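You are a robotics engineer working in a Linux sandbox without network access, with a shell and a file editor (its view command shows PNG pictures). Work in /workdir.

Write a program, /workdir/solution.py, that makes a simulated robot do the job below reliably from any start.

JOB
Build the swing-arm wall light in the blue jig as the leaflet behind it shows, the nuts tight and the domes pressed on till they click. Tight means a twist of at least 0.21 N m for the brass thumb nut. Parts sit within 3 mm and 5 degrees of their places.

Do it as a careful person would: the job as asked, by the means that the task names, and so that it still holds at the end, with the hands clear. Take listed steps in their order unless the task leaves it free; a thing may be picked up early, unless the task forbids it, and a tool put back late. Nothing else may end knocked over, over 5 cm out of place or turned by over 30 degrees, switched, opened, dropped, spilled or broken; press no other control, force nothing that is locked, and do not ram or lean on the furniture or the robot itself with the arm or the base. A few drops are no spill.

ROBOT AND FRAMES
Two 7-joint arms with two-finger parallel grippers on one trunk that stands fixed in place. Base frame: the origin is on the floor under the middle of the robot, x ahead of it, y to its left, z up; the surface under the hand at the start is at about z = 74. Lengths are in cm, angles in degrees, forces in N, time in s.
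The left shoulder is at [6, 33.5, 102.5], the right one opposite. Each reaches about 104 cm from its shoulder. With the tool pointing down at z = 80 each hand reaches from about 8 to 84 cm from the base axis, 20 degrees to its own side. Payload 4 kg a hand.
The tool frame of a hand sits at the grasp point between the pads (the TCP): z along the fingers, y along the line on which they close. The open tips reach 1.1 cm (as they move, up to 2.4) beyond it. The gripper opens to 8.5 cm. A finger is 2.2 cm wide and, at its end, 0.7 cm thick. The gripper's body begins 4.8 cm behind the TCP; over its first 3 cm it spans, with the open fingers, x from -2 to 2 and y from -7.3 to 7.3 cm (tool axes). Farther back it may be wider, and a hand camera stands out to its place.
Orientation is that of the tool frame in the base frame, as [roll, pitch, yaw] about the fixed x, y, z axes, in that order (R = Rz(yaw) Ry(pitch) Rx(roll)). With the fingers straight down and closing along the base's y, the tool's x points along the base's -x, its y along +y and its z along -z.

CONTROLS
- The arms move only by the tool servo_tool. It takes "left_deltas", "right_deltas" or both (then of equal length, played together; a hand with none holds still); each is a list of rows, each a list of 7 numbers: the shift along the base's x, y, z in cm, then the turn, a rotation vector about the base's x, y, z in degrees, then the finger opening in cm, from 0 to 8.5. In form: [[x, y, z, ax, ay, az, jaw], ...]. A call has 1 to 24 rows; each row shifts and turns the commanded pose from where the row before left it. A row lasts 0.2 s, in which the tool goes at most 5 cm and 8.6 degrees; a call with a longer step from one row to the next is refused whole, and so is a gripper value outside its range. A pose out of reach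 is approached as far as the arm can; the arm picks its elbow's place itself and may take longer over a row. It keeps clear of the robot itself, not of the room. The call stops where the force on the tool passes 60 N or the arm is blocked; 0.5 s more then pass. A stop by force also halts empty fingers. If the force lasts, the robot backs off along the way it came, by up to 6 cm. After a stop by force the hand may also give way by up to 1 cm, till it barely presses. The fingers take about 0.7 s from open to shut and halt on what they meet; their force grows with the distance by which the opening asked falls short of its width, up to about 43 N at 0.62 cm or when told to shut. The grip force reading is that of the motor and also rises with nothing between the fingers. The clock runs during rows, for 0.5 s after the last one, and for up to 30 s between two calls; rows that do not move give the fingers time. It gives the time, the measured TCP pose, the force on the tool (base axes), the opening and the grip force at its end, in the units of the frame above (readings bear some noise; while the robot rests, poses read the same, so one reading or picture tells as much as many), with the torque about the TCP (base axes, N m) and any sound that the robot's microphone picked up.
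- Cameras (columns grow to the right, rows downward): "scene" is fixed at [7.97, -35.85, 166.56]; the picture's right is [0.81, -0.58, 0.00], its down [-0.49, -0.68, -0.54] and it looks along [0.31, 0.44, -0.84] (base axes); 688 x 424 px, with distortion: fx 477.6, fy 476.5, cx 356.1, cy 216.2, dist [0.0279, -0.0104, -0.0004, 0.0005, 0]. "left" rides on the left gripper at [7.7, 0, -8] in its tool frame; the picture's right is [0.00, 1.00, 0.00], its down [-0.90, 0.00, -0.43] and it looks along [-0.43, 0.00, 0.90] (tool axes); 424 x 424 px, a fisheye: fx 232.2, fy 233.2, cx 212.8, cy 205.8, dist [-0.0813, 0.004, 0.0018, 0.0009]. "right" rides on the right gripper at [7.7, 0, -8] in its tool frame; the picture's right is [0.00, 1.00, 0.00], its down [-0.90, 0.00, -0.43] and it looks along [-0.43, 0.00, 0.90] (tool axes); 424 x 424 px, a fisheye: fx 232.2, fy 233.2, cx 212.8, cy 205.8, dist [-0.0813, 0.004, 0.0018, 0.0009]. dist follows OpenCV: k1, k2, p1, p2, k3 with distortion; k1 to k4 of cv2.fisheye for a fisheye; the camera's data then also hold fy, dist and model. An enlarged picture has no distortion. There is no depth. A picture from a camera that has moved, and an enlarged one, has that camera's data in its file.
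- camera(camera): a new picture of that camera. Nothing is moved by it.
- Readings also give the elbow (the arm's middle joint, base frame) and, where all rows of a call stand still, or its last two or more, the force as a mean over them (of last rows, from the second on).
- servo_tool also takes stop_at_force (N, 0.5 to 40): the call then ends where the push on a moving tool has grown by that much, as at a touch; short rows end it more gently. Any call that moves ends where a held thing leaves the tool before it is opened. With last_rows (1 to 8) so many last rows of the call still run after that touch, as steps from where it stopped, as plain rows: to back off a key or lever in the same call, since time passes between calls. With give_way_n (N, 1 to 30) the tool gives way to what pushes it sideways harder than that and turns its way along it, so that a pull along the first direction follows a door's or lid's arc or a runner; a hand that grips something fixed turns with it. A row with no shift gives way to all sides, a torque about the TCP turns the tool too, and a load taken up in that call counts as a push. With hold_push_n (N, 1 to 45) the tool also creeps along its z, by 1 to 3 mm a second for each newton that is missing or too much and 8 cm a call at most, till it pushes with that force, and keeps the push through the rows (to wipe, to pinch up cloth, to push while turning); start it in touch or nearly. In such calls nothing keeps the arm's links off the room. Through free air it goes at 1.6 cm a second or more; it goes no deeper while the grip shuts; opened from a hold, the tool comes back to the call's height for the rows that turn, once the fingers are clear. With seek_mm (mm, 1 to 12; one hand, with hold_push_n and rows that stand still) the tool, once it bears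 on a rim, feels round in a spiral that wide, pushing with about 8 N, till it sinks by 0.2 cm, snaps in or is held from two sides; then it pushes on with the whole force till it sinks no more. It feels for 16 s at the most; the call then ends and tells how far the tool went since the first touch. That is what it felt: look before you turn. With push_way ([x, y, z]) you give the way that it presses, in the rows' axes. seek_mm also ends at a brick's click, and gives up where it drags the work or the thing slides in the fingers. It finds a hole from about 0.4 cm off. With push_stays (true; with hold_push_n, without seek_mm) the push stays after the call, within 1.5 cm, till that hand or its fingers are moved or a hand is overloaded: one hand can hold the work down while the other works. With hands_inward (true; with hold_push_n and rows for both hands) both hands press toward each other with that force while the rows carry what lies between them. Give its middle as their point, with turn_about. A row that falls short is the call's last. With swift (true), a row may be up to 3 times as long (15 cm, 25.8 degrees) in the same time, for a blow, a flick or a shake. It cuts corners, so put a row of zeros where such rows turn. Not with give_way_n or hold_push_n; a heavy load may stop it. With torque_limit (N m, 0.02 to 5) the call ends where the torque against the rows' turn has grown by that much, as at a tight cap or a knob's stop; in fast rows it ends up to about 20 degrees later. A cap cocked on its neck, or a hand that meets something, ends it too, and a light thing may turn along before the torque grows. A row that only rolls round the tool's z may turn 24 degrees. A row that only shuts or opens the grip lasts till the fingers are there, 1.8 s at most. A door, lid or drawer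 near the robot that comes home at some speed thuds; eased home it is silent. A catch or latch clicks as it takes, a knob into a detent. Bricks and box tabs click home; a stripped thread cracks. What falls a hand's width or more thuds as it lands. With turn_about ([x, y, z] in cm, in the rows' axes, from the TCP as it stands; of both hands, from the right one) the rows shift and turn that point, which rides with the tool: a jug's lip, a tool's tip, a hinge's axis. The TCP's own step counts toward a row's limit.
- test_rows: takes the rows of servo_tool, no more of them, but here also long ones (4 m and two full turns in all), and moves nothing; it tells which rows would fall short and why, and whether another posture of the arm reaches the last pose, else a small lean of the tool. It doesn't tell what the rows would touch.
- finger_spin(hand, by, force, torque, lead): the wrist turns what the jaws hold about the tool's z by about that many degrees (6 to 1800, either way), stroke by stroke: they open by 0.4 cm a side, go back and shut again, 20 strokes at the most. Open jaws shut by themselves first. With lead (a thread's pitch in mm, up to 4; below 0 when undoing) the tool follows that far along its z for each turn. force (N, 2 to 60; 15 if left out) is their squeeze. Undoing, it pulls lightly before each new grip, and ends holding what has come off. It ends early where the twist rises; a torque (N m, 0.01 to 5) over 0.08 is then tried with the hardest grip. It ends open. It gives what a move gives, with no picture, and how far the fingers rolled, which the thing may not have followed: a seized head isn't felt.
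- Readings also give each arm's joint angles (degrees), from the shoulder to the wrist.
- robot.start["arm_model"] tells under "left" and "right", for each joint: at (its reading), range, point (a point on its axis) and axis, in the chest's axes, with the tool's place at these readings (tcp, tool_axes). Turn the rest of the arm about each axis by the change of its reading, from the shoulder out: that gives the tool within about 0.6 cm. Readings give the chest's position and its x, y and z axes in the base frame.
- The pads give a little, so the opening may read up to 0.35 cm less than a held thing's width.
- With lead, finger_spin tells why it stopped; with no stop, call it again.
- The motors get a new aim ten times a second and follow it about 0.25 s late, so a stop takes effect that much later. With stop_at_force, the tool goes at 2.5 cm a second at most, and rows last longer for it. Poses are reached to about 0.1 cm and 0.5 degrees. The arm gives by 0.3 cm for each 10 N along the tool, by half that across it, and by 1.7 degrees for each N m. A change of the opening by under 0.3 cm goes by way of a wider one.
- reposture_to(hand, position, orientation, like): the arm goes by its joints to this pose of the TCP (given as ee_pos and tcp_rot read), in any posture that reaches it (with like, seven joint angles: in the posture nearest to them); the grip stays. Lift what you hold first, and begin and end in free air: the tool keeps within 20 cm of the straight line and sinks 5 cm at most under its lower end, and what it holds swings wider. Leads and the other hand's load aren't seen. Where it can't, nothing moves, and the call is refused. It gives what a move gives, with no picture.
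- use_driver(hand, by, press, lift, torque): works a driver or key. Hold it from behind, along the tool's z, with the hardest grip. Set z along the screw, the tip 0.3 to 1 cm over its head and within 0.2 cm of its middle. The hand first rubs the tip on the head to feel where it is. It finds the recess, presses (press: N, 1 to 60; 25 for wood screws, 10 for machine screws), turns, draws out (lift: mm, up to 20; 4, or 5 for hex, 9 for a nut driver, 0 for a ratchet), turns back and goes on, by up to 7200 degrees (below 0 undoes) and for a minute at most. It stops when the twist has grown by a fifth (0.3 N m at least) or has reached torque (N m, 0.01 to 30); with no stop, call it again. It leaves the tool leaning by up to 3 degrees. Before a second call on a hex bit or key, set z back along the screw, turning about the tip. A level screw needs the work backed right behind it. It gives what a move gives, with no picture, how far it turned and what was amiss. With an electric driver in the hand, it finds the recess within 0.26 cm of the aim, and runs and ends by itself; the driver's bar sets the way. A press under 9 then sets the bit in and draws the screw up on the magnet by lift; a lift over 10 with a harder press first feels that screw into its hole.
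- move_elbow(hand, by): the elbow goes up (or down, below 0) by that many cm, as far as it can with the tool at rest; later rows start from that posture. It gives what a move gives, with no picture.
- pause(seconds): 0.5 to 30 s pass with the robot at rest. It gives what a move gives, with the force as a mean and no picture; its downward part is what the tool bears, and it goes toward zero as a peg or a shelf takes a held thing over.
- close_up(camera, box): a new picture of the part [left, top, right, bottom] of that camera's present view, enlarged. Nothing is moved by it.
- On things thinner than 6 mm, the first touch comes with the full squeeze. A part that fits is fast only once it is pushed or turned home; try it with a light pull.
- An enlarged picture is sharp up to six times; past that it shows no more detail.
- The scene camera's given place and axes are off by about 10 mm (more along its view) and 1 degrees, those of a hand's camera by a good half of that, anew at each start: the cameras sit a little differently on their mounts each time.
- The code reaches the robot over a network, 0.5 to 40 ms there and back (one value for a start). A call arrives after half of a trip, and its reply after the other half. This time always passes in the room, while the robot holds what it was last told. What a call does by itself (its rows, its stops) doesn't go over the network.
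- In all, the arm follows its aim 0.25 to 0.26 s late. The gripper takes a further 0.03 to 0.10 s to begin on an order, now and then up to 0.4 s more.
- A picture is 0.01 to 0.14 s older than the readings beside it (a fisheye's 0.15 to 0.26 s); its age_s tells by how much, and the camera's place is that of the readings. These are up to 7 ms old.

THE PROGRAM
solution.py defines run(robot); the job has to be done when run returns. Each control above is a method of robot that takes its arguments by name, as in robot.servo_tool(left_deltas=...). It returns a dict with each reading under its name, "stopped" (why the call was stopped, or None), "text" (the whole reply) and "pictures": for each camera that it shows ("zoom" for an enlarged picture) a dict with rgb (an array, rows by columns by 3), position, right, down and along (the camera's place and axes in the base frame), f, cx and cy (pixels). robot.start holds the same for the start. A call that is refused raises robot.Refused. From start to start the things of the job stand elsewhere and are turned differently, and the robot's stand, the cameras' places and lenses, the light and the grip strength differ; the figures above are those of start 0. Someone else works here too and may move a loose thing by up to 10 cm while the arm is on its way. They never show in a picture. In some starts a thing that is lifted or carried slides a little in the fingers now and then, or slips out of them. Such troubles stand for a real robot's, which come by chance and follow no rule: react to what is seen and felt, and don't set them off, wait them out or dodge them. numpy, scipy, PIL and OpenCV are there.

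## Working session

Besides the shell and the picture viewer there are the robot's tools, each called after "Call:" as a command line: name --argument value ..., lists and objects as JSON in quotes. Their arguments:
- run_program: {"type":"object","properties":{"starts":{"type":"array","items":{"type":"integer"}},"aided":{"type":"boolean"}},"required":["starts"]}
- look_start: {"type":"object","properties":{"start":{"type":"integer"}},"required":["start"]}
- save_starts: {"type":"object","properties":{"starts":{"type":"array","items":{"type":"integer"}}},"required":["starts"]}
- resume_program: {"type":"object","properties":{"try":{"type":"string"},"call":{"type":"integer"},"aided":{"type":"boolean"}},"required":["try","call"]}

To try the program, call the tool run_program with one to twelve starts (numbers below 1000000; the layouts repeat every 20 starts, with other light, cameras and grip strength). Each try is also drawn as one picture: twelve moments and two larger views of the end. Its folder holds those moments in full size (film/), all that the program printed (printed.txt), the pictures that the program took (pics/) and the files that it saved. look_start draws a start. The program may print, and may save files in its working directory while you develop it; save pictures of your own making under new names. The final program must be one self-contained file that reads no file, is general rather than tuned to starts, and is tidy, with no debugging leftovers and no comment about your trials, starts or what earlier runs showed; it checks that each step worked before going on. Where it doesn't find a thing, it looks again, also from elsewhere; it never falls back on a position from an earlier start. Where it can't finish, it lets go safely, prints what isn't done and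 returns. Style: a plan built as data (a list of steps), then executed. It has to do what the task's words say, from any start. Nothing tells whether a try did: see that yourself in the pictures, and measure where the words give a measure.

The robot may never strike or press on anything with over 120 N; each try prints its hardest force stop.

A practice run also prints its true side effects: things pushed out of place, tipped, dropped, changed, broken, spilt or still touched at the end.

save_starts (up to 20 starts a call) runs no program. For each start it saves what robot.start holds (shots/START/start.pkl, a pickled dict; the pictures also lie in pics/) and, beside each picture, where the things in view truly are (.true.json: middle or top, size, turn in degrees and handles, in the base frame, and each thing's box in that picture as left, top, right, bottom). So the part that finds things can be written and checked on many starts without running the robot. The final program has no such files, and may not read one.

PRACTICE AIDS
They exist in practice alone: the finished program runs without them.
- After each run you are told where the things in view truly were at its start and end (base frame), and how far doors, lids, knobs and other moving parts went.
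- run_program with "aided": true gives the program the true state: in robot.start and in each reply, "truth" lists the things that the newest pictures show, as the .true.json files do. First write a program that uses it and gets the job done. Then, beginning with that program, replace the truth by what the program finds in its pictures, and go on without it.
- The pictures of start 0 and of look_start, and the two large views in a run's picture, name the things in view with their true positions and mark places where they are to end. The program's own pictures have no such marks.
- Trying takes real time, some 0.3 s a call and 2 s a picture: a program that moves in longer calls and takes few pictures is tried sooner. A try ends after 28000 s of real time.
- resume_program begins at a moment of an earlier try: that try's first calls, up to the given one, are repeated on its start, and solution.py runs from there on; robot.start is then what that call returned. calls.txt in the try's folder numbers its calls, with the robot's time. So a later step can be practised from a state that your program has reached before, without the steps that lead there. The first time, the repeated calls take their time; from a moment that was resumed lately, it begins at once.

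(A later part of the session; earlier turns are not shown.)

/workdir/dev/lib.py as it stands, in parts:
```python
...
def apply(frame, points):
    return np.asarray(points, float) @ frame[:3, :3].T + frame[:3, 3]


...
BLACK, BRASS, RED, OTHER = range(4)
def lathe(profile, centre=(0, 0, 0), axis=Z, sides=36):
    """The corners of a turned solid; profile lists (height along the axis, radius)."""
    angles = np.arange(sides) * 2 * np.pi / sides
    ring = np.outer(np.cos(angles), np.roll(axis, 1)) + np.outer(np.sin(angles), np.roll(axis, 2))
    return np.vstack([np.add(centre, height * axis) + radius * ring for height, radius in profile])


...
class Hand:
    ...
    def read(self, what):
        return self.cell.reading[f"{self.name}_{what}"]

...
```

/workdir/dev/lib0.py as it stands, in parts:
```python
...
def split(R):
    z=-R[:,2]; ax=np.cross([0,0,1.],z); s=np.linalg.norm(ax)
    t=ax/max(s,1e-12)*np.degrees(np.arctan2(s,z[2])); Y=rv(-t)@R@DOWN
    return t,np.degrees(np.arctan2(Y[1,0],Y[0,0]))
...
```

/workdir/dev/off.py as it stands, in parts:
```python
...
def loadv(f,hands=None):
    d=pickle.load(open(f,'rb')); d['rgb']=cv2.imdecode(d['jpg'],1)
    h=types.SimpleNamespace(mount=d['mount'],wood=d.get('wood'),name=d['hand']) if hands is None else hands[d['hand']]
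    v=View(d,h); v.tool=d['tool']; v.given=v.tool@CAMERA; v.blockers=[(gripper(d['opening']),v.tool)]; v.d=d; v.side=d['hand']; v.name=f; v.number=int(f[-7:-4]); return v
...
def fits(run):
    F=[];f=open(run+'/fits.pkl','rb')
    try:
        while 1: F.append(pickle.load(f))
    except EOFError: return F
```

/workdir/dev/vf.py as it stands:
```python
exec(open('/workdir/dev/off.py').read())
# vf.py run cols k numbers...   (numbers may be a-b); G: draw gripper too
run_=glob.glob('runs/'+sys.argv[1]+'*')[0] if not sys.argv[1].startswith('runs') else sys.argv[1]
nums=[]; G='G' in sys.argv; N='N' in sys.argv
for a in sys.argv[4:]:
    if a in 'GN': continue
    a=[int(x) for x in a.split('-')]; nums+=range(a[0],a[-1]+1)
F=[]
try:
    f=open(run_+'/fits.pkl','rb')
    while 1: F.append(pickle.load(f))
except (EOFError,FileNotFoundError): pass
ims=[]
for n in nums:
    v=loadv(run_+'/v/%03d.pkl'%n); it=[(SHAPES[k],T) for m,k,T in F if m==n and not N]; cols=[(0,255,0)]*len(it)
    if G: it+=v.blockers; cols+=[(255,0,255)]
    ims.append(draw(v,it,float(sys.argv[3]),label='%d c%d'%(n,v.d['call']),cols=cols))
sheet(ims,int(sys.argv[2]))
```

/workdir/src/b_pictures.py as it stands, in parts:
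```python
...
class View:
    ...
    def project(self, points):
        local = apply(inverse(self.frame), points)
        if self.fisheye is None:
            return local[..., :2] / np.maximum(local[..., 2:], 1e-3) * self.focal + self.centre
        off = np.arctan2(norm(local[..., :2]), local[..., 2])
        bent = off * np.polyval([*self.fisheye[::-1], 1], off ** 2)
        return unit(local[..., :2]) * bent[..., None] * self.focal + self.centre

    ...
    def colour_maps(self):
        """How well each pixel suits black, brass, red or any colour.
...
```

Call:
run_program --starts '[100,107,0,3,29,36,42,44,45,46]' --aided true

```text
start 100: the program ran to its end; ended at 1139 s after 759 calls; force stops 0; side effects: none; picture: runs/029_start100/film.png
truly, at the start (base frame, cm): short twin-rod arm middle [50.3, 36.0, 76.1], turned -180.0 degrees; short twin-rod arm middle [50.3, -17.0, 76.1], turned -180.0 degrees; black wall bracket middle [57.5, 49.5, 76.5], turned 150.0 degrees; black lamp head middle [47.5, -28.5, 77.0], turned 143.0 degrees; flat-sided brass pivot middle [43.4, 42.3, 78.3], turned -7.0 degrees; red friction washer middle [37.0, 28.0, 76.6], turned -90.0 degrees; flat-sided brass pivot middle [43.7, 20.7, 78.3], turned -90.0 degrees; red friction washer middle [37.0, 20.7, 76.6], turned -90.0 degrees; flat-sided brass pivot middle [43.7, 13.4, 78.3], turned -90.0 degrees; red friction washer middle [37.0, 13.4, 76.6], turned -90.0 degrees; brass thumb nut middle [34.9, 7.1, 75.8], turned 77.0 degrees; brass dome middle [43.5, 5.6, 76.3], turned -90.0 degrees; brass thumb nut middle [36.7, -1.7, 75.8], turned -90.0 degrees; brass dome middle [43.5, -1.7, 76.3], turned -90.0 degrees; brass thumb nut middle [36.7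, -9.0, 75.8], turned -90.0 degrees; brass dome middle [43.5, -9.0, 76.3], turned -90.0 degrees
truly, at the end (base frame, cm): short twin-rod arm middle [55.5, 17.9, 79.4], turned 115.0 degrees; short twin-rod arm middle [55.6, 1.3, 81.6], turned -115.0 degrees; black wall bracket middle [54.6, 26.7, 81.6], turned -91.0 degrees; black lamp head middle [56.2, -7.6, 79.4], turned -90.0 degrees; flat-sided brass pivot middle [59.5, 9.6, 81.0], turned -93.0 degrees; red friction washer middle [51.5, 26.8, 80.5], turned -92.0 degrees; flat-sided brass pivot middle [51.5, 26.7, 81.0], turned -92.0 degrees; red friction washer middle [59.4, 9.6, 80.5], turned -89.0 degrees; flat-sided brass pivot middle [51.5, -7.6, 81.0], turned -91.0 degrees; red friction washer middle [51.4, -7.6, 80.5], turned -90.0 degrees; brass thumb nut middle [51.5, 26.7, 83.1], turned 59.0 degrees; brass dome middle [51.5, 26.7, 83.8], turned -91.0 degrees; brass thumb nut middle [59.5, 9.6, 83.1], turned -105.0 degrees; brass dome middle [59.5, 9.6, 83.8], turned -94.0 degrees; brass thumb nut middle [51.5, -7.6, 83.1], turned -105.0 degrees; brass dome middle [51.5, -7.6, 83.8], turned -91.0 degrees
put on the bracket (left): the bracket has slipped out of the fingers
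real time 1833 s, cpu 102 s, 113 views

start 107: the program ran to its end; ended at 1016 s after 637 calls; force stops 0; side effects: none; picture: runs/029_start107/film.png
truly, at the start (base frame, cm): short twin-rod arm middle [50.3, 31.0, 76.1], turned 180.0 degrees; short twin-rod arm middle [50.3, -22.0, 76.1], turned 180.0 degrees; black wall bracket middle [54.9, 46.7, 76.5], turned -136.0 degrees; black lamp head middle [60.7, -43.8, 76.0], turned -90.0 degrees; flat-sided brass pivot middle [44.0, 39.5, 78.3], turned 106.0 degrees; red friction washer middle [37.0, 23.0, 76.6], turned -90.0 degrees; flat-sided brass pivot middle [43.7, 15.7, 78.3], turned -90.0 degrees; red friction washer middle [37.0, 15.7, 76.6], turned -90.0 degrees; flat-sided brass pivot middle [43.7, 8.4, 78.3], turned -90.0 degrees; red friction washer middle [37.0, 8.4, 76.6], turned -90.0 degrees; brass thumb nut middle [36.7, 0.6, 75.8], turned -90.0 degrees; brass dome middle [43.5, 0.6, 76.3], turned -90.0 degrees; brass thumb nut middle [35.1, -5.6, 75.8], turned -124.0 degrees; brass dome middle [43.5, -6.7, 76.3], turned -90.0 degrees; brass thumb nut middle [36.7, -14.0, 75.8], turned -90.0 degrees; brass dome middle [43.5, -14.0, 76.3], turned -90.0 degrees
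truly, at the end (base frame, cm): short twin-rod arm middle [55.5, 12.9, 79.4], turned 115.0 degrees; short twin-rod arm middle [55.5, -3.8, 81.6], turned -115.0 degrees; black wall bracket middle [54.6, 21.7, 81.6], turned -91.0 degrees; black lamp head middle [56.2, -12.7, 79.4], turned 90.0 degrees; flat-sided brass pivot middle [59.5, 4.5, 81.0], turned 87.0 degrees; red friction washer middle [51.5, 21.7, 80.5], turned -93.0 degrees; flat-sided brass pivot middle [51.5, 21.7, 81.0], turned -92.0 degrees; red friction washer middle [59.5, 4.6, 80.5], turned -88.0 degrees; flat-sided brass pivot middle [51.4, -12.7, 81.0], turned -93.0 degrees; red friction washer middle [51.4, -12.6, 80.5], turned -88.0 degrees; brass thumb nut middle [51.5, 21.7, 83.1], turned -103.0 degrees; brass dome middle [51.5, 21.7, 83.8], turned -87.0 degrees; brass thumb nut middle [59.5, 4.5, 83.1], turned -140.0 degrees; brass dome middle [59.5, 4.5, 83.8], turned -95.0 degrees; brass thumb nut middle [51.4, -12.7, 83.1], turned -106.0 degrees; brass dome middle [51.4, -12.7, 83.8], turned -86.0 degrees
real time 1697 s, cpu 65 s, 85 views

start 0: the program ran to its end; ended at 1336 s after 893 calls; force stops 0; side effects: none; picture: runs/029_start0/film.png
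truly, at the start (base frame, cm): short twin-rod arm middle [50.3, 36.0, 76.1], turned -180.0 degrees; short twin-rod arm middle [50.3, -17.0, 76.1], turned -180.0 degrees; black wall bracket middle [57.6, 49.4, 76.5], turned 150.0 degrees; black lamp head middle [47.5, -28.5, 77.0], turned 143.0 degrees; flat-sided brass pivot middle [43.4, 42.3, 78.3], turned -7.0 degrees; red friction washer middle [37.0, 28.0, 76.6], turned -90.0 degrees; flat-sided brass pivot middle [43.7, 20.7, 78.3], turned -90.0 degrees; red friction washer middle [37.0, 20.7, 76.6], turned -90.0 degrees; flat-sided brass pivot middle [43.7, 13.4, 78.3], turned -90.0 degrees; red friction washer middle [37.0, 13.4, 76.6], turned -90.0 degrees; brass thumb nut middle [34.9, 7.1, 75.8], turned 77.0 degrees; brass dome middle [43.5, 5.6, 76.3], turned -90.0 degrees; brass thumb nut middle [36.7, -1.7, 75.8], turned -90.0 degrees; brass dome middle [43.5, -1.7, 76.3], turned -90.0 degrees; brass thumb nut middle [36.7, -9.0, 75.8], turned -90.0 degrees; brass dome middle [43.5, -9.0, 76.3], turned -90.0 degrees
truly, at the end (base frame, cm): short twin-rod arm middle [55.6, 17.8, 79.4], turned 115.0 degrees; short twin-rod arm middle [55.6, 1.1, 81.6], turned -115.0 degrees; black wall bracket middle [54.7, 26.7, 81.6], turned -89.0 degrees; black lamp head middle [56.3, -7.6, 79.4], turned -90.0 degrees; flat-sided brass pivot middle [59.5, 9.5, 81.0], turned -93.0 degrees; red friction washer middle [51.5, 26.7, 80.5], turned -93.0 degrees; flat-sided brass pivot middle [51.5, 26.6, 81.0], turned -93.0 degrees; red friction washer middle [59.5, 9.5, 80.5], turned -91.0 degrees; flat-sided brass pivot middle [51.5, -7.7, 81.0], turned -93.0 degrees; red friction washer middle [51.5, -7.7,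 80.5], turned -89.0 degrees; brass thumb nut middle [51.5, 26.6, 83.1], turned 61.0 degrees; brass dome middle [51.5, 26.6, 83.8], turned -94.0 degrees; brass thumb nut middle [59.5, 9.5, 83.1], turned -104.0 degrees; brass dome middle [51.5, -7.7, 83.8], turned -86.0 degrees; brass thumb nut middle [51.5, -7.7, 83.1], turned -109.0 degrees; brass dome middle [59.5, 9.5, 83.8], turned -80.0 degrees
put on the dome (right): the dome cannot be made out in the fingers
put on the dome (right): the dome has slipped out of the fingers
real time 2032 s, cpu 131 s, 132 views

start 3: the program ran to its end; ended at 2689 s after 1596 calls; force stops 0; side effects: none; picture: runs/029_start3/film.png
truly, at the start (base frame, cm): short twin-rod arm middle [55.3, 21.0, 76.1], turned -180.0 degrees; short twin-rod arm middle [55.3, -32.0, 76.1], turned -180.0 degrees; black wall bracket middle [58.2, 33.2, 77.1], turned 72.0 degrees; black lamp head middle [58.0, -51.1, 76.4], turned -18.0 degrees; flat-sided brass pivot middle [39.2, 22.2, 78.3], turned -68.0 degrees; red friction washer middle [42.0, 13.0, 76.6], turned -90.0 degrees; flat-sided brass pivot middle [48.4, 34.1, 78.3], turned -92.0 degrees; red friction washer middle [42.0, 5.7, 76.6], turned -90.0 degrees; flat-sided brass pivot middle [48.7, -1.6, 78.3], turned -90.0 degrees; red friction washer middle [42.0, -1.6, 76.6], turned -90.0 degrees; brass thumb nut middle [40.0, -9.7, 75.8], turned 33.0 degrees; brass dome middle [48.5, -9.4, 76.3], turned -90.0 degrees; brass thumb nut middle [41.7, -16.7, 75.8], turned -90.0 degrees; brass dome middle [48.5, -16.7, 76.3], turned -90.0 degrees; brass thumb nut middle [41.7, -24.0, 75.8], turned -90.0 degrees; brass dome middle [48.5, -24.0, 76.3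], turned -90.0 degrees
truly, at the end (base frame, cm): short twin-rod arm middle [60.7, 2.9, 79.4], turned 115.0 degrees; short twin-rod arm middle [60.6, -13.8, 81.6], turned -115.0 degrees; black wall bracket middle [59.8, 11.7, 81.6], turned -91.0 degrees; black lamp head middle [61.3, -22.6, 79.4], turned -89.0 degrees; flat-sided brass pivot middle [64.5, -5.4, 81.0], turned -90.0 degrees; red friction washer middle [56.6, 11.7, 80.5], turned -91.0 degrees; flat-sided brass pivot middle [56.5, 11.8, 81.0], turned -93.0 degrees; red friction washer middle [64.5, -5.4, 80.5], turned -88.0 degrees; flat-sided brass pivot middle [56.5, -22.7, 81.0], turned -92.0 degrees; red friction washer middle [56.5, -22.7, 80.5], turned -92.0 degrees; brass thumb nut middle [56.5, 11.8, 83.1], turned 15.0 degrees; brass dome middle [48.5, -9.4, 76.3], turned -90.0 degrees; brass thumb nut middle [56.5, -22.7, 83.1], turned -108.0 degrees; brass dome middle [48.5, -16.7, 76.3], turned -90.0 degrees; brass thumb nut middle [52.1, -23.3, 76.6], turned -85.0 degrees; brass dome middle [48.9, 6.7, 76.3], turned -138.0 degrees
put on the pivot (left): the pivot has slipped out of the fingers
put on the nut (right): the nut cannot be made out in the fingers
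put on the nut (right): the nut has slipped out of the fingers
put on the nut (middle): no nut is seen that can be gripped and brought to its place
put on the nut (middle): no nut is seen that can be gripped and brought to its place
put on the nut (middle): no nut is seen that can be gripped and brought to its place
put on the nut (middle): no nut is seen that can be gripped and brought to its place
not done: put on the nut (middle)
not done: tighten the nut (middle)
not done: put on the dome (right)
not done: press the dome (right)
not done: put on the dome (left)
not done: press the dome (left)
not done: put on the dome (middle)
not done: press the dome (middle)
real time 3512 s, cpu 908 s, 363 views

start 29: the program ran to its end; ended at 1605 s after 1096 calls; force stops 0; side effects: none; picture: runs/029_start29/film.png
truly, at the start (base frame, cm): short twin-rod arm middle [40.3, 21.0, 76.1], turned -180.0 degrees; short twin-rod arm middle [40.3, -32.0, 76.1], turned -180.0 degrees; black wall bracket middle [39.1, 36.7, 76.5], turned 5.0 degrees; black lamp head middle [43.6, -48.7, 76.4], turned 47.0 degrees; flat-sided brass pivot middle [33.7, 13.0, 78.3], turned -90.0 degrees; red friction washer middle [27.0, 13.0, 76.6], turned -90.0 degrees; flat-sided brass pivot middle [33.7, 5.7, 78.3], turned -90.0 degrees; red friction washer middle [27.0, 5.7, 76.6], turned -90.0 degrees; flat-sided brass pivot middle [33.7, -1.6, 78.3], turned -90.0 degrees; red friction washer middle [27.0, -1.6, 76.6], turned -90.0 degrees; brass thumb nut middle [26.7, -9.4, 75.8], turned -90.0 degrees; brass dome middle [33.5, -9.4, 76.3], turned -90.0 degrees; brass thumb nut middle [26.7, -16.7, 75.8], turned -90.0 degrees; brass dome middle [33.5, -16.7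, 76.3], turned -90.0 degrees; brass thumb nut middle [26.7, -24.0, 75.8], turned -90.0 degrees; brass dome middle [33.5, -24.0, 76.3], turned -90.0 degrees
truly, at the end (base frame, cm): short twin-rod arm middle [45.7, 2.9, 79.4], turned 115.0 degrees; short twin-rod arm middle [45.6, -13.7, 81.6], turned -115.0 degrees; black wall bracket middle [44.8, 11.7, 81.6], turned -90.0 degrees; black lamp head middle [46.3, -22.6, 79.4], turned -90.0 degrees; flat-sided brass pivot middle [49.5, -5.4, 81.0], turned -93.0 degrees; red friction washer middle [49.5, -5.5, 80.5], turned -88.0 degrees; flat-sided brass pivot middle [41.6, 11.7, 81.0], turned -92.0 degrees; red friction washer middle [41.6, 11.7, 80.5], turned -92.0 degrees; flat-sided brass pivot middle [41.5, -22.6, 81.0], turned -93.0 degrees; red friction washer middle [41.5, -22.6, 80.5], turned -91.0 degrees; brass thumb nut middle [41.5, -22.6, 83.1], turned -104.0 degrees; brass dome middle [35.9, -1.2, 76.9], turned -93.0 degrees; brass thumb nut middle [41.6, 11.7, 83.1], turned -104.0 degrees; brass dome middle [41.5, -22.6, 83.8], turned -96.0 degrees; brass thumb nut middle [49.5, -5.4, 83.1], turned -101.0 degrees; brass dome middle [33.5, -24.0, 76.3], turned -90.0 degrees
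put on the pivot (left): the pivot is not where it was
put on the lamp (right): the lamp has slipped out of the fingers
put on the nut (right): the nut cannot be made out in the fingers
put on the nut (right): the nut has slipped out of the fingers
put on the dome (left): the dome has slipped out of the fingers
press the dome (left): the dome is not on the nut
press the dome (left): the dome is not on the nut
press the dome (left): the dome is not on the nut
press the dome (left): the dome is not on the nut
press the dome (left): the dome is not on the nut
press the dome (left): the dome is not on the nut
press the dome (left): the dome is not on the nut
not done: press the dome (left)
not done: put on the dome (middle)
not done: press the dome (middle)
real time 2273 s, cpu 183 s, 203 views

start 36: the program ran to its end; ended at 1114 s after 788 calls; force stops 0; side effects: sw washer0 on the floor; picture: runs/029_start36/film.png
truly, at the start (base frame, cm): short twin-rod arm middle [55.3, 36.0, 76.1], turned -180.0 degrees; short twin-rod arm middle [55.3, -17.0, 76.1], turned -180.0 degrees; black wall bracket middle [63.1, 47.4, 76.7], turned 163.0 degrees; black lamp head middle [67.0, -29.3, 76.7], turned -26.0 degrees; flat-sided brass pivot middle [40.8, 42.5, 78.3], turned 2.0 degrees; red friction washer middle [42.0, 28.0, 76.6], turned -90.0 degrees; flat-sided brass pivot middle [48.7, 20.7, 78.3], turned -90.0 degrees; red friction washer middle [42.0, 20.7, 76.6], turned -90.0 degrees; flat-sided brass pivot middle [36.3, 34.2, 77.7], turned -76.0 degrees; red friction washer middle [42.0, 13.4, 76.6], turned -90.0 degrees; brass thumb nut middle [41.7, 5.6, 75.8], turned -90.0 degrees; brass dome middle [48.5, 5.6, 76.3], turned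 -90.0 degrees; brass thumb nut middle [40.8, -3.0, 75.8], turned 120.0 degrees; brass dome middle [48.5, -1.7, 76.3], turned -90.0 degrees; brass thumb nut middle [41.7, -9.0, 75.8], turned -90.0 degrees; brass dome middle [48.5, -9.0, 76.3], turned -90.0 degrees
truly, at the end (base frame, cm): short twin-rod arm middle [60.6, 17.9, 79.4], turned 115.0 degrees; short twin-rod arm middle [55.3, -17.0, 76.1], turned -180.0 degrees; black wall bracket middle [63.1, 47.4, 76.7], turned 163.0 degrees; black lamp head middle [61.4, -7.7, 79.4], turned -90.0 degrees; flat-sided brass pivot middle [56.5, 26.7, 81.0], turned -91.0 degrees; red friction washer middle [111.6, 302.4, 0.2], turned 124.0 degrees; flat-sided brass pivot middle [56.5, -7.7, 81.0], turned -90.0 degrees; red friction washer middle [56.5, 26.7, 80.5], turned -92.0 degrees; flat-sided brass pivot middle [64.5, 9.5, 81.0], turned -92.0 degrees; red friction washer middle [56.5, -7.8, 80.6], turned -91.0 degrees; brass thumb nut middle [41.7, 5.6, 75.8], turned -90.0 degrees; brass dome middle [48.5, 5.6, 76.3], turned -90.0 degrees; brass thumb nut middle [40.8, -3.0, 75.8], turned 120.0 degrees; brass dome middle [48.5, -1.7, 76.3], turned -90.0 degrees; brass thumb nut middle [41.7, -9.0, 75.8], turned -90.0 degrees; brass dome middle [48.5, -9.0, 76.3], turned -90.0 degrees
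put on the washer (left): the washer cannot be made out in the fingers
put on the washer (left): the washer has slipped out of the fingers
put on the washer (middle): no washer is seen that can be gripped and brought to its place
put on the washer (middle): no washer is seen that can be gripped and brought to its place
put on the washer (middle): no washer is seen that can be gripped and brought to its place
put on the washer (middle): no washer is seen that can be gripped and brought to its place
put on the washer (middle): no washer is seen that can be gripped and brought to its place
put on the washer (middle): the left hand fell short
put on the washer (middle): no washer is seen that can be gripped and brought to its place
not done: put on the washer (middle)
not done: put on the bracket (left)
not done: put on the arm (right and middle)
not done: put on the nut (right)
not done: tighten the nut (right)
not done: put on the nut (left)
not done: tighten the nut (left)
not done: put on the nut (middle)
not done: tighten the nut (middle)
not done: put on the dome (right)
not done: press the dome (right)
not done: put on the dome (left)
not done: press the dome (left)
not done: put on the dome (middle)
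not done: press the dome (middle)
real time 1445 s, cpu 201 s, 204 views

start 42: the program ran to its end; ended at 1646 s after 1037 calls; force stops 0; side effects: none; picture: runs/029_start42/film.png
truly, at the start (base frame, cm): short twin-rod arm middle [40.3, 26.0, 76.1], turned -180.0 degrees; short twin-rod arm middle [40.3, -27.0, 76.1], turned 180.0 degrees; black wall bracket middle [37.3, 38.7, 76.5], turned -55.0 degrees; black lamp head middle [34.0, -38.2, 77.1], turned -96.0 degrees; flat-sided brass pivot middle [33.7, 18.0, 78.3], turned -90.0 degrees; red friction washer middle [27.0, 18.0, 76.6], turned -90.0 degrees; flat-sided brass pivot middle [33.7, 10.7, 78.3], turned -90.0 degrees; red friction washer middle [27.0, 10.7, 76.6], turned -90.0 degrees; flat-sided brass pivot middle [33.7, 3.4, 78.3], turned -90.0 degrees; red friction washer middle [27.0, 3.4, 76.6], turned -90.0 degrees; brass thumb nut middle [26.7, -4.4, 75.8], turned -90.0 degrees; brass dome middle [33.5, -4.4, 76.3], turned -90.0 degrees; brass thumb nut middle [26.7, -11.7, 75.8], turned -90.0 degrees; brass dome middle [33.5, -11.7, 76.3], turned -90.0 degrees; brass thumb nut middle [26.7, -19.0, 75.8], turned -90.0 degrees; brass dome middle [33.5, -19.0, 76.3], turned -90.0 degrees
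truly, at the end (base frame, cm): short twin-rod arm middle [45.6, 7.9, 79.4], turned 115.0 degrees; short twin-rod arm middle [45.6, -8.8, 81.6], turned -115.0 degrees; black wall bracket middle [44.8, 16.7, 81.6], turned -91.0 degrees; black lamp head middle [46.3, -17.7, 79.4], turned -91.0 degrees; flat-sided brass pivot middle [41.5, 16.7, 81.0], turned -93.0 degrees; red friction washer middle [49.5, -0.5, 80.5], turned -81.0 degrees; flat-sided brass pivot middle [49.5, -0.4, 81.0], turned -93.0 degrees; red friction washer middle [41.6, 16.7, 80.5], turned -92.0 degrees; flat-sided brass pivot middle [41.5, -17.7, 81.0], turned -93.0 degrees; red friction washer middle [41.4, -17.6, 80.5], turned -89.0 degrees; brass thumb nut middle [41.5, 16.7, 83.1], turned -106.0 degrees; brass dome middle [41.5, 16.7, 83.8], turned -95.0 degrees; brass thumb nut middle [41.5, -17.7, 83.1], turned -106.0 degrees; brass dome middle [41.5, -17.7, 83.8], turned -95.0 degrees; brass thumb nut middle [49.5, -0.4, 83.1], turned 128.0 degrees; brass dome middle [49.5, -0.4, 83.8], turned -89.0 degrees
put on the lamp (right): the lamp has slipped out of the fingers
put on the washer (middle): the washer has slipped out of the fingers
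put on the nut (left): the nut is not where it was
put on the nut (middle): the nut has slipped out of the fingers
put on the nut (middle): the nut slides over the thread, so it is upside down
real time 2408 s, cpu 182 s, 171 views

start 44: the program ran to its end; ended at 1680 s after 1130 calls; force stops 0; side effects: none; picture: runs/029_start44/film.png
truly, at the start (base frame, cm): short twin-rod arm middle [40.3, 26.0, 76.1], turned 180.0 degrees; short twin-rod arm middle [36.5, -27.3, 76.1], turned 178.0 degrees; black wall bracket middle [39.2, 37.9, 76.6], turned -169.0 degrees; black lamp head middle [43.3, -39.8, 76.7], turned -34.0 degrees; flat-sided brass pivot middle [21.7, 25.6, 77.8], turned -32.0 degrees; red friction washer middle [27.0, 18.0, 76.6], turned -90.0 degrees; flat-sided brass pivot middle [28.8, 35.5, 78.3], turned 155.0 degrees; red friction washer middle [27.0, 10.7, 76.6], turned -90.0 degrees; flat-sided brass pivot middle [33.7, 3.4, 78.3], turned -90.0 degrees; red friction washer middle [27.0, 3.4, 76.6], turned -90.0 degrees; brass thumb nut middle [26.7, -4.4, 75.8], turned -90.0 degrees; brass dome middle [33.5, -4.4, 76.3], turned -90.0 degrees; brass thumb nut middle [26.7, -10.1, 75.8], turned -67.0 degrees; brass dome middle [33.5, -11.7, 76.3], turned -90.0 degrees; brass thumb nut middle [27.6, -20.8, 75.8], turned -137.0 degrees; brass dome middle [33.5, -19.0, 76.3], turned -90.0 degrees
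truly, at the end (base frame, cm): short twin-rod arm middle [45.6, 7.9, 79.4], turned 115.0 degrees; short twin-rod arm middle [45.6, -8.8, 81.6], turned -115.0 degrees; black wall bracket middle [44.6, 16.7, 81.6], turned -91.0 degrees; black lamp head middle [46.3, -17.6, 79.4], turned -90.0 degrees; flat-sided brass pivot middle [49.5, -0.4, 81.0], turned -93.0 degrees; red friction washer middle [49.5, -0.5, 80.5], turned -91.0 degrees; flat-sided brass pivot middle [41.5, 16.7, 81.0], turned 88.0 degrees; red friction washer middle [41.5, 16.7, 80.5], turned -105.0 degrees; flat-sided brass pivot middle [41.5, -17.7, 81.0], turned -93.0 degrees; red friction washer middle [41.4, -17.6, 80.5], turned -88.0 degrees; brass thumb nut middle [41.5, 16.7, 83.1], turned -115.0 degrees; brass dome middle [41.5, 16.7, 83.8], turned -86.0 degrees; brass thumb nut middle [41.5, -17.7, 83.1], turned -86.0 degrees; brass dome middle [49.5, -0.4, 83.8], turned -86.0 degrees; brass thumb nut middle [49.5, -0.4, 83.1], turned -154.0 degrees; brass dome middle [41.5, -17.7, 83.8], turned -96.0 degrees
put on the pivot (right): the pivot is not seen in its place
put on the pivot (left): the pivot cannot be made out in the fingers
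put on the pivot (left): the pivot has slipped out of the fingers
put on the lamp (right): the lamp has slipped out of the fingers
put on the lamp (right): the lamp's place is out of reach with this grip
put on the washer (left): the washer has slipped out of the fingers
put on the bracket (left): the bracket has slipped out of the fingers
put on the nut (left): the nut has slipped out of the fingers
put on the dome (left): the dome has slipped out of the fingers
real time 2424 s, cpu 225 s, 207 views

start 45: the program ran to its end; ended at 1667 s after 1106 calls; force stops 0; side effects: none; picture: runs/029_start45/film.png
truly, at the start (base frame, cm): short twin-rod arm middle [50.3, 36.0, 76.1], turned -180.0 degrees; short twin-rod arm middle [50.3, -17.0, 76.1], turned -180.0 degrees; black wall bracket middle [48.3, 47.2, 77.5], turned -92.0 degrees; black lamp head middle [56.8, -29.9, 77.0], turned -156.0 degrees; flat-sided brass pivot middle [31.4, 35.0, 77.8], turned -31.0 degrees; red friction washer middle [37.0, 28.0, 76.6], turned -90.0 degrees; flat-sided brass pivot middle [43.7, 20.7, 78.3], turned -90.0 degrees; red friction washer middle [37.0, 20.7, 76.6], turned -90.0 degrees; flat-sided brass pivot middle [43.7, 13.4, 78.3], turned -90.0 degrees; red friction washer middle [37.0, 13.4, 76.6], turned -90.0 degrees; brass thumb nut middle [36.7, 5.6, 75.8], turned -90.0 degrees; brass dome middle [43.5, 5.6, 76.3], turned -90.0 degrees; brass thumb nut middle [36.7, -1.7, 75.8], turned -90.0 degrees; brass dome middle [43.5, -1.7, 76.3], turned -90.0 degrees; brass thumb nut middle [36.7, -9.0, 75.8], turned -90.0 degrees; brass dome middle [43.5, -9.0, 76.3], turned -90.0 degrees
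truly, at the end (base frame, cm): short twin-rod arm middle [55.6, 18.0, 79.4], turned 115.0 degrees; short twin-rod arm middle [55.6, 1.3, 81.6], turned -115.0 degrees; black wall bracket middle [54.6, 26.8, 81.6], turned -91.0 degrees; black lamp head middle [56.3, -7.6, 79.4], turned -90.0 degrees; flat-sided brass pivot middle [59.5, 9.6, 81.0], turned -93.0 degrees; red friction washer middle [51.5, 26.9, 80.5], turned -93.0 degrees; flat-sided brass pivot middle [51.5, 26.8, 81.0], turned -93.0 degrees; red friction washer middle [51.5, -7.6, 80.5], turned -94.0 degrees; flat-sided brass pivot middle [51.5, -7.6, 81.0], turned -92.0 degrees; red friction washer middle [59.5, 9.6, 80.5], turned -115.0 degrees; brass thumb nut middle [51.5, 26.8, 83.1], turned -108.0 degrees; brass dome middle [51.5, 26.8, 83.8], turned 57.0 degrees; brass thumb nut middle [59.5, 9.6, 83.1], turned -106.0 degrees; brass dome middle [59.5, 9.6, 83.8], turned 147.0 degrees; brass thumb nut middle [51.5, -7.6, 83.1], turned -105.0 degrees; brass dome middle [51.5, -7.6, 83.8], turned -85.0 degrees
put on the pivot (left): the pivot is not where it was
put on the washer (right): the washer has slipped out of the fingers
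put on the bracket (left): the bracket cannot be made out in the fingers
put on the bracket (left): the bracket has slipped out of the fingers
put on the dome (middle): the dome cannot be made out in the fingers
put on the dome (middle): the dome has slipped out of the fingers
put on the dome (middle): the dome is not where it was
real time 2375 s, cpu 193 s, 199 views

start 46: the program ran to its end; ended at 1308 s after 882 calls; force stops 0; side effects: none; picture: runs/029_start46/film.png
truly, at the start (base frame, cm): short twin-rod arm middle [45.3, 21.0, 76.1], turned -180.0 degrees; short twin-rod arm middle [45.3, -32.0, 76.1], turned -180.0 degrees; black wall bracket middle [44.8, 32.3, 77.1], turned 97.0 degrees; black lamp head middle [49.3, -45.4, 76.9], turned 171.0 degrees; flat-sided brass pivot middle [38.9, 14.1, 78.3], turned 77.0 degrees; red friction washer middle [32.0, 13.0, 76.6], turned -90.0 degrees; flat-sided brass pivot middle [26.2, -3.3, 77.1], turned -94.0 degrees; red friction washer middle [32.0, 5.7, 76.6], turned -90.0 degrees; flat-sided brass pivot middle [39.1, 5.3, 78.3], turned -5.0 degrees; red friction washer middle [32.0, -1.6, 76.6], turned -90.0 degrees; brass thumb nut middle [31.7, -9.4, 75.8], turned -90.0 degrees; brass dome middle [38.5, -9.4, 76.3], turned -90.0 degrees; brass thumb nut middle [31.7, -16.7, 75.8], turned -90.0 degrees; brass dome middle [38.5, -16.7, 76.3], turned -90.0 degrees; brass thumb nut middle [31.7, -24.0, 75.8], turned -90.0 degrees; brass dome middle [38.5, -24.0, 76.3], turned -90.0 degrees
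truly, at the end (base frame, cm): short twin-rod arm middle [50.6, 2.8, 79.4], turned 115.0 degrees; short twin-rod arm middle [50.6, -13.7, 81.6], turned -115.0 degrees; black wall bracket middle [49.7, 11.7, 81.6], turned -90.0 degrees; black lamp head middle [51.3, -22.6, 79.4], turned -90.0 degrees; flat-sided brass pivot middle [46.5, 11.7, 81.0], turned 88.0 degrees; red friction washer middle [54.4, -5.5, 80.5], turned -90.0 degrees; flat-sided brass pivot middle [46.5, -22.7, 81.0], turned -92.0 degrees; red friction washer middle [46.6, 11.7, 80.5], turned -90.0 degrees; flat-sided brass pivot middle [54.5, -5.4, 81.0], turned -93.0 degrees; red friction washer middle [46.4, -22.6, 80.5], turned -90.0 degrees; brass thumb nut middle [46.5, 11.7, 83.1], turned -105.0 degrees; brass dome middle [46.5, 11.7, 83.8], turned -90.0 degrees; brass thumb nut middle [46.5, -22.7, 83.1], turned -109.0 degrees; brass dome middle [54.5, -5.4, 83.8], turned -86.0 degrees; brass thumb nut middle [54.5, -5.4, 83.1], turned -107.0 degrees; brass dome middle [46.5, -22.7, 83.8], turned -89.0 degrees
put on the pivot (left): the pivot has slipped out of the fingers
put on the washer (left): the washer cannot be made out in the fingers
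put on the washer (left): the washer has slipped out of the fingers
put on the dome (left): the dome has slipped out of the fingers
press the dome (left): the dome is not on the nut
real time 1980 s, cpu 119 s, 144 views
```

```bash
cd /workdir; F='settled|track|gripped|stroke |pivot [0-9]|short:'; grep -v -E "$F" runs/029_start29/log.txt | cut -c1-150 | grep -A22 "DROPPED dome"| head -40; echo; grep -v -E "$F" runs/029_start46/log.txt | cut -c1-150 | grep -A16 "DROPPED dome"; echo;  grep -v -E "$F" runs/029_start3/log.txt | cut -c1-170 | grep -A32 "DROPPED nut" | grep -v confirm
```

```text
[793 1235s] DROPPED dome at [-8.17 12.56 13.33]
[795 1237s] TROUBLE put on the dome (left) the dome has slipped out of the fingers
[800 1242s]    confirm 132 dome ('left',) [ 0.04 -0.05 -0.01] [ 0.01  0.12 -0.06] 0.546 0.450
[826 1269s]    missing {} 156
[826 1269s] survey dome 0.65 [36.1 -1.2 76.4] 0;
[826 1269s]    vs truth: dome off [ 0.2 -0.1 -0.5] q0.65; UNSEEN dome [ 33.5 -24.   76.3] size [4.6, 4.6, 2.2];
[834 1287s]    pressed -0.908 0
[836 1290s] TROUBLE press the dome (left) the dome is not on the nut
[839 1292s]    confirm 141 dome ('left',) [ 0.05 -0.05  0.02] [-0.07  0.05  0.1 ] 0.534 0.450
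[865 1317s]    missing {} 160
[865 1317s] survey dome 0.65 [ 33.5 -24.1  76.4] 0;
[865 1317s]    vs truth: UNSEEN dome [35.9 -1.2 76.9] size [4.6, 4.6, 2.2];
[872 1335s]    pressed -0.918 0
[874 1338s] TROUBLE press the dome (left) the dome is not on the nut
[877 1340s]    confirm 150 dome ('left',) [ 0.08 -0.07  0.05] [0.01 0.12 0.03] 0.522 0.458
[903 1366s]    missing {} 164
[903 1366s] survey dome 0.66 [ 33.5 -24.1  76.4] 0;
[903 1366s]    vs truth: UNSEEN dome [35.9 -1.2 76.9] size [4.6, 4.6, 2.2];
[910 1384s]    pressed -0.918 0
[912 1387s] TROUBLE press the dome (left) the dome is not on the nut
[915 1389s]    confirm 159 dome ('left',) [ 0.07 -0.05  0.01] [ 0.    0.12 -0.  ] 0.528 0.450
[941 1414s]    missing {} 168
[941 1414s] survey dome 0.63 [ 33.5 -24.1  76.4] 0;

[738 1138s] DROPPED dome at [-10.01   6.37   7.46]
[740 1141s] TROUBLE put on the dome (left) the dome has slipped out of the fingers
[743 1144s]    confirm 116 dome ('left',) [ 0.05 -0.07 -0.1 ] [-0.1  -0.04  0.04] 0.543 0.503
[769 1167s]    missing {} 114
[769 1167s] survey dome 0.80 [ 38.5 -16.6  76.4] 0;
[769 1167s]    vs truth: UNSEEN dome [39.2 -7.  76.3] size [4.6, 4.6, 2.2];
[777 1183s]    pressed -0.909 0
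[779 1186s] TROUBLE press the dome (left) the dome is not on the nut
[782 1188s]    confirm 125 dome ('left',) [ 0.04 -0.06 -0.16] [-0.09 -0.02 -0.03] 0.516 0.555
[785 1192s]    confirm 126 dome ('left',) [ 0.01 -0.04 -0.18] [ 0.02 -0.1   0.03] 0.539 0.765
[788 1196s]    confirm 127 dome ('left',) [ 0.07 -0.04 -0.11] [ 0.1  -0.03  0.02] 0.536 0.771
[814 1228s]    missing {} 117
[814 1228s] survey dome 0.82 [ 38.5 -16.7  76.4] 0; dome 0.71 [39.3 -7.  76.4] 0;
[814 1228s]    vs truth:
[817 1232s] PICK dome left [39.26 -6.96 76.37] 3.769 6.600 (0, 0, 0.6) 150.000 [ 0. -0.  0.] lean 0
[829 1247s] STEP dome ('left',) 7.490
[832 1251s]    held 138 dome moved [-0.03 -0.01  0.05] [ 0.4  -0.56  0.33] 0.913

[498 701s] DROPPED nut at [ -6.01 -17.61  15.04]
[501 704s]    held 85 nut moved [-0.03 -0.04  0.08] [-0.4  -1.53 -0.15] 0.057
[503 705s]    held 86 nut moved [-0.43  0.01 -0.1 ] [ -0.86 -26.38  -0.64] 0.141
[505 706s]    held 87 nut moved [-0.02 -0.04  0.07] [-0.38 -1.45 -0.13] 0.053
[505 706s] TROUBLE put on the nut (right) the nut cannot be made out in the fingers
[506 706s] PUT DOWN nut [ 46.5  -25.47  75.89] tilt 0
[507 711s] TROUBLE put on the nut (right) the nut has slipped out of the fingers
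[552 763s]    missing {'nut': 1} 126
[558 778s]    closer [101, 102] nut [ 52.24 -23.36  76.37] 1.747 0.505 0.445
[563 784s]    closer [103] nut [72.27 36.25 76.03] 44.928 0.469 0.263
[569 791s]    closer [104, 105] nut [69.2  39.22 73.86] 75.661 0.463 0.174
[577 803s]    closer [106, 107] nut [ 71.03 -48.29  76.41] 78.726 0.462 0.136
[583 812s]    closer [108, 109] nut [ 40.24 -49.82  75.23] 77.134 0.407 0.129
[583 812s]    missing {'nut': 1} 144
[589 839s]    closer [110, 111] nut [ 52.25 -23.35  76.34] 1.642 0.505 0.459
[594 846s]    closer [112] nut [72.49 36.37 75.69] 70.836 0.491 0.323
[600 854s]    closer [113, 114] nut [65.14 39.21 73.83] 76.434 0.489 0.198
[606 863s]    closer [115, 116] nut [67.87 39.21 73.92] 75.970 0.484 0.189
[614 875s]    closer [117, 118] nut [ 63.15 -49.75  75.1 ] 76.658 0.475 0.082
[652 916s]    missing {'nut': 1} 184
[652 916s]    closer [] nut [76.79 36.42 75.55] 70.419 0.516 0
[660 957s]    closer [131, 132] nut [ 52.24 -23.35  76.31] 2.188 0.509 0.455
[668 969s]    closer [133, 134] nut [69.2  -4.9  79.63] 67.357 0.469 0.055
[676 982s]    closer [135, 136] nut [ 68.01 -49.81  75.1 ] 74.007 0.467 0.076
[682 990s]    closer [137, 138] nut [ 42.55 -50.01  74.35] 79.071 0.459 0.170
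[682 990s]    missing {'nut': 1} 276
[684 1024s]    closer [] nut [ 85.12 -47.58  74.66] 61.104 0.512 0
[690 1032s]    closer [139, 140] nut [ 52.25 -23.35  76.37] 2.156 0.509 0.463
```

```bash
cd /workdir && python3 dev/vf.py 029_start29 3 1 132 141 150 && cp view/v.png /tmp/a.png && python3 dev/vf.py 029_start3 3 1 101 102 131 && python3 -c "
import cv2,numpy as np
cv2.imwrite('view/v.png',np.vstack([cv2.imread('/tmp/a.png'),cv2.imread('view/v.png')]))"; cat runs/02[169]*/log.txt | grep "confirm .* dome" | awk '{print $(NF-1), $NF}' | python3 -c "
import sys,numpy as np
a=np.array([l.split() for l in sys.stdin],float); print(len(a)); h,e=np.histogram(a[:,0],np.arange(0,1.01,.05)); print(dict(zip(e.round(2).tolist(),h.tolist())))
print(a[(a[:,0]>.44)&(a[:,0]<.72)][np.argsort(a[(a[:,0]>.44)&(a[:,0]<.72),0])].tolist())"
```

```text
200
{0.0: 0, 0.05: 21, 0.1: 24, 0.15: 0, 0.2: 0, 0.25: 0, 0.3: 0, 0.35: 1, 0.4: 1, 0.45: 3, 0.5: 41, 0.55: 17, 0.6: 1, 0.65: 7, 0.7: 7, 0.75: 3, 0.8: 3, 0.85: 5, 0.9: 6, 0.95: 60}
[[0.482, 0.89], [0.499, 0.657], [0.499, 0.927], [0.505, 0.841], [0.508, 0.577], [0.51, 0.513], [0.514, 0.709], [0.515, 0.805], [0.516, 0.555], [0.516, 0.549], [0.518, 0.693], [0.518, 0.746], [0.519, 0.807], [0.522, 0.458], [0.524, 0.469], [0.526, 0.872], [0.526, 0.776], [0.526, 0.559], [0.527, 0.951], [0.527, 0.511], [0.527, 0.647], [0.528, 0.718], [0.528, 0.45], [0.528, 0.484], [0.529, 0.452], [0.529, 0.719], [0.531, 0.456], [0.534, 0.45], [0.535, 0.757], [0.536, 0.551], [0.536, 0.771], [0.537, 0.821], [0.537, 0.687], [0.538, 0.649], [0.539, 0.735], [0.539, 0.765], [0.541, 0.706], [0.542, 0.653], [0.543, 0.503], [0.546, 0.45], [0.547, 0.879], [0.547, 0.616], [0.548, 0.746], [0.549, 0.659], [0.55, 0.771], [0.55, 0.734], [0.551, 0.839], [0.552, 0.657], [0.552, 0.801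], [0.553, 0.795], [0.553, 0.671], [0.554, 0.635], [0.557, 0.844], [0.559, 0.571], [0.559, 0.698], [0.561, 0.754], [0.562, 0.652], [0.569, 0.76], [0.572, 0.899], [0.572, 0.776], [0.589, 0.794], [0.625, 0.657], [0.668, 0.45], [0.681, 0.45], [0.682, 0.45], [0.687, 0.45], [0.693, 0.45], [0.694, 0.45], [0.7, 0.45], [0.704, 0.45], [0.709, 0.45], [0.716, 0.45], [0.718, 0.45]]
```

View /workdir/view/v.png

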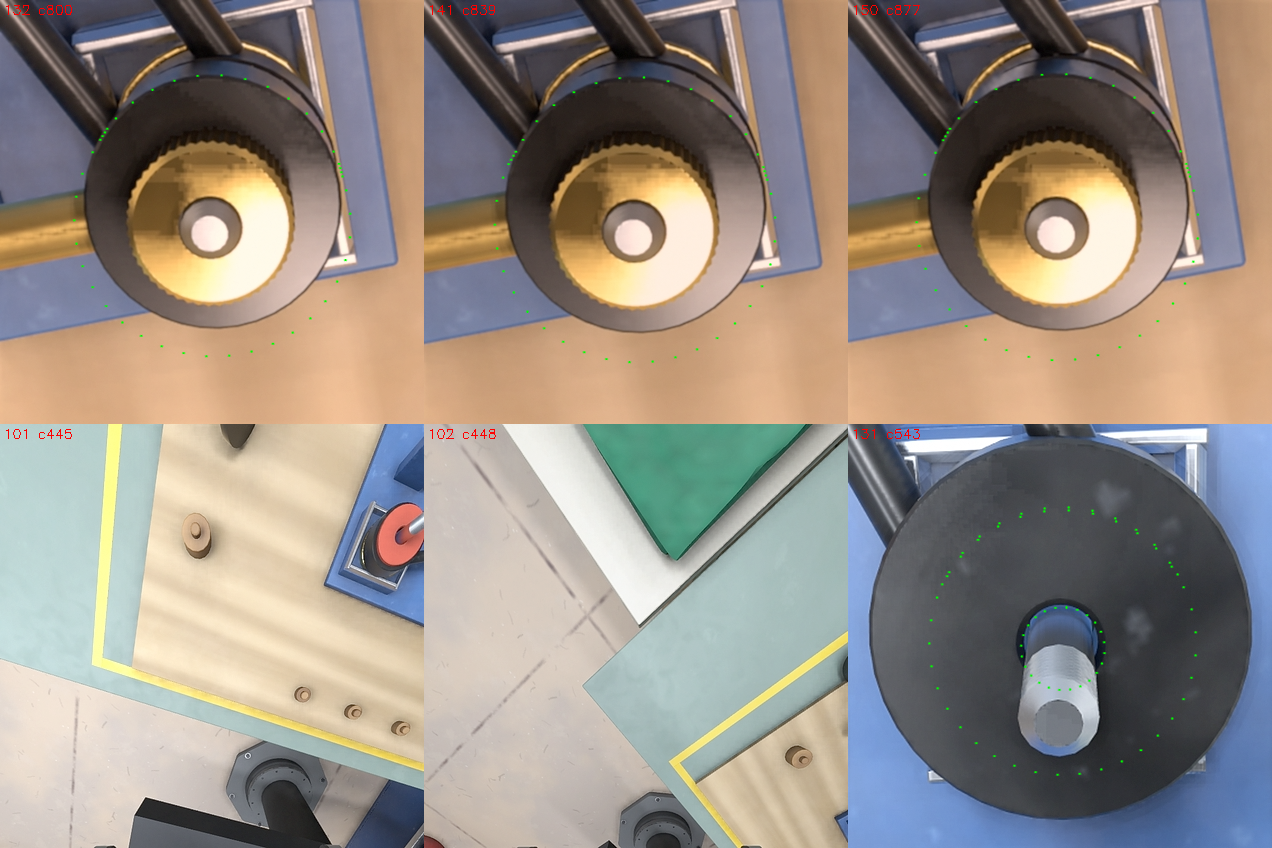

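```bash
cd /workdir && export OMP_NUM_THREADS=1 OPENBLAS_NUM_THREADS=1; sed -i "s#run_=glob.glob('runs/'+sys.argv\[1\]+'\*')\[0\]#run_=sorted(glob.glob('runs/'+sys.argv[1]+'*'),key=len)[0]#" dev/vf.py; cat > /tmp/a.py <<'E'
exec(open('/workdir/dev/off.py').read())
import re
R=[]
for r in sorted(glob.glob('/workdir/runs/02[169]*')):
    F=fits(r)
    for l in open(r+'/log.txt'):
        m=re.search(r'confirm (\d+) dome .* ([\d.]+) ([\d.]+)$',l)
        if m:
            n=int(m[1]); v=loadv(r+'/v/%03d.pkl'%n); T=[T for k,kind,T in F if k==n and kind=='dome'][-1]
            pts=apply(T,lathe([(1.7,1.9)])); u,w=np.clip(v.project(pts),0,v.size-1).astype(int).T
            R.append((float(m[2]),v.colour_maps[BRASS,w,u].mean(),v.colour_maps[BLACK,w,u].mean()))
R=np.array(R); real=R[:,0]>0.65
for name,s in(('real',real),('bare',~real)): print(name,s.sum(),'brass',np.percentile(R[s,1],[0,5,50,95,100]),'black',np.percentile(R[s,2],[0,5,50,95,100]))
E
python3 /tmp/a.py; python3 dev/vf.py 029_start3 3 1 101 102 131
```

```text
real 91 brass [0.95 1.   1.   1.   1.  ] black [0. 0. 0. 0. 0.]
bare 109 brass [0.   0.   0.   0.03 0.21] black [0.44 0.48 0.79 0.99 1.  ]
```

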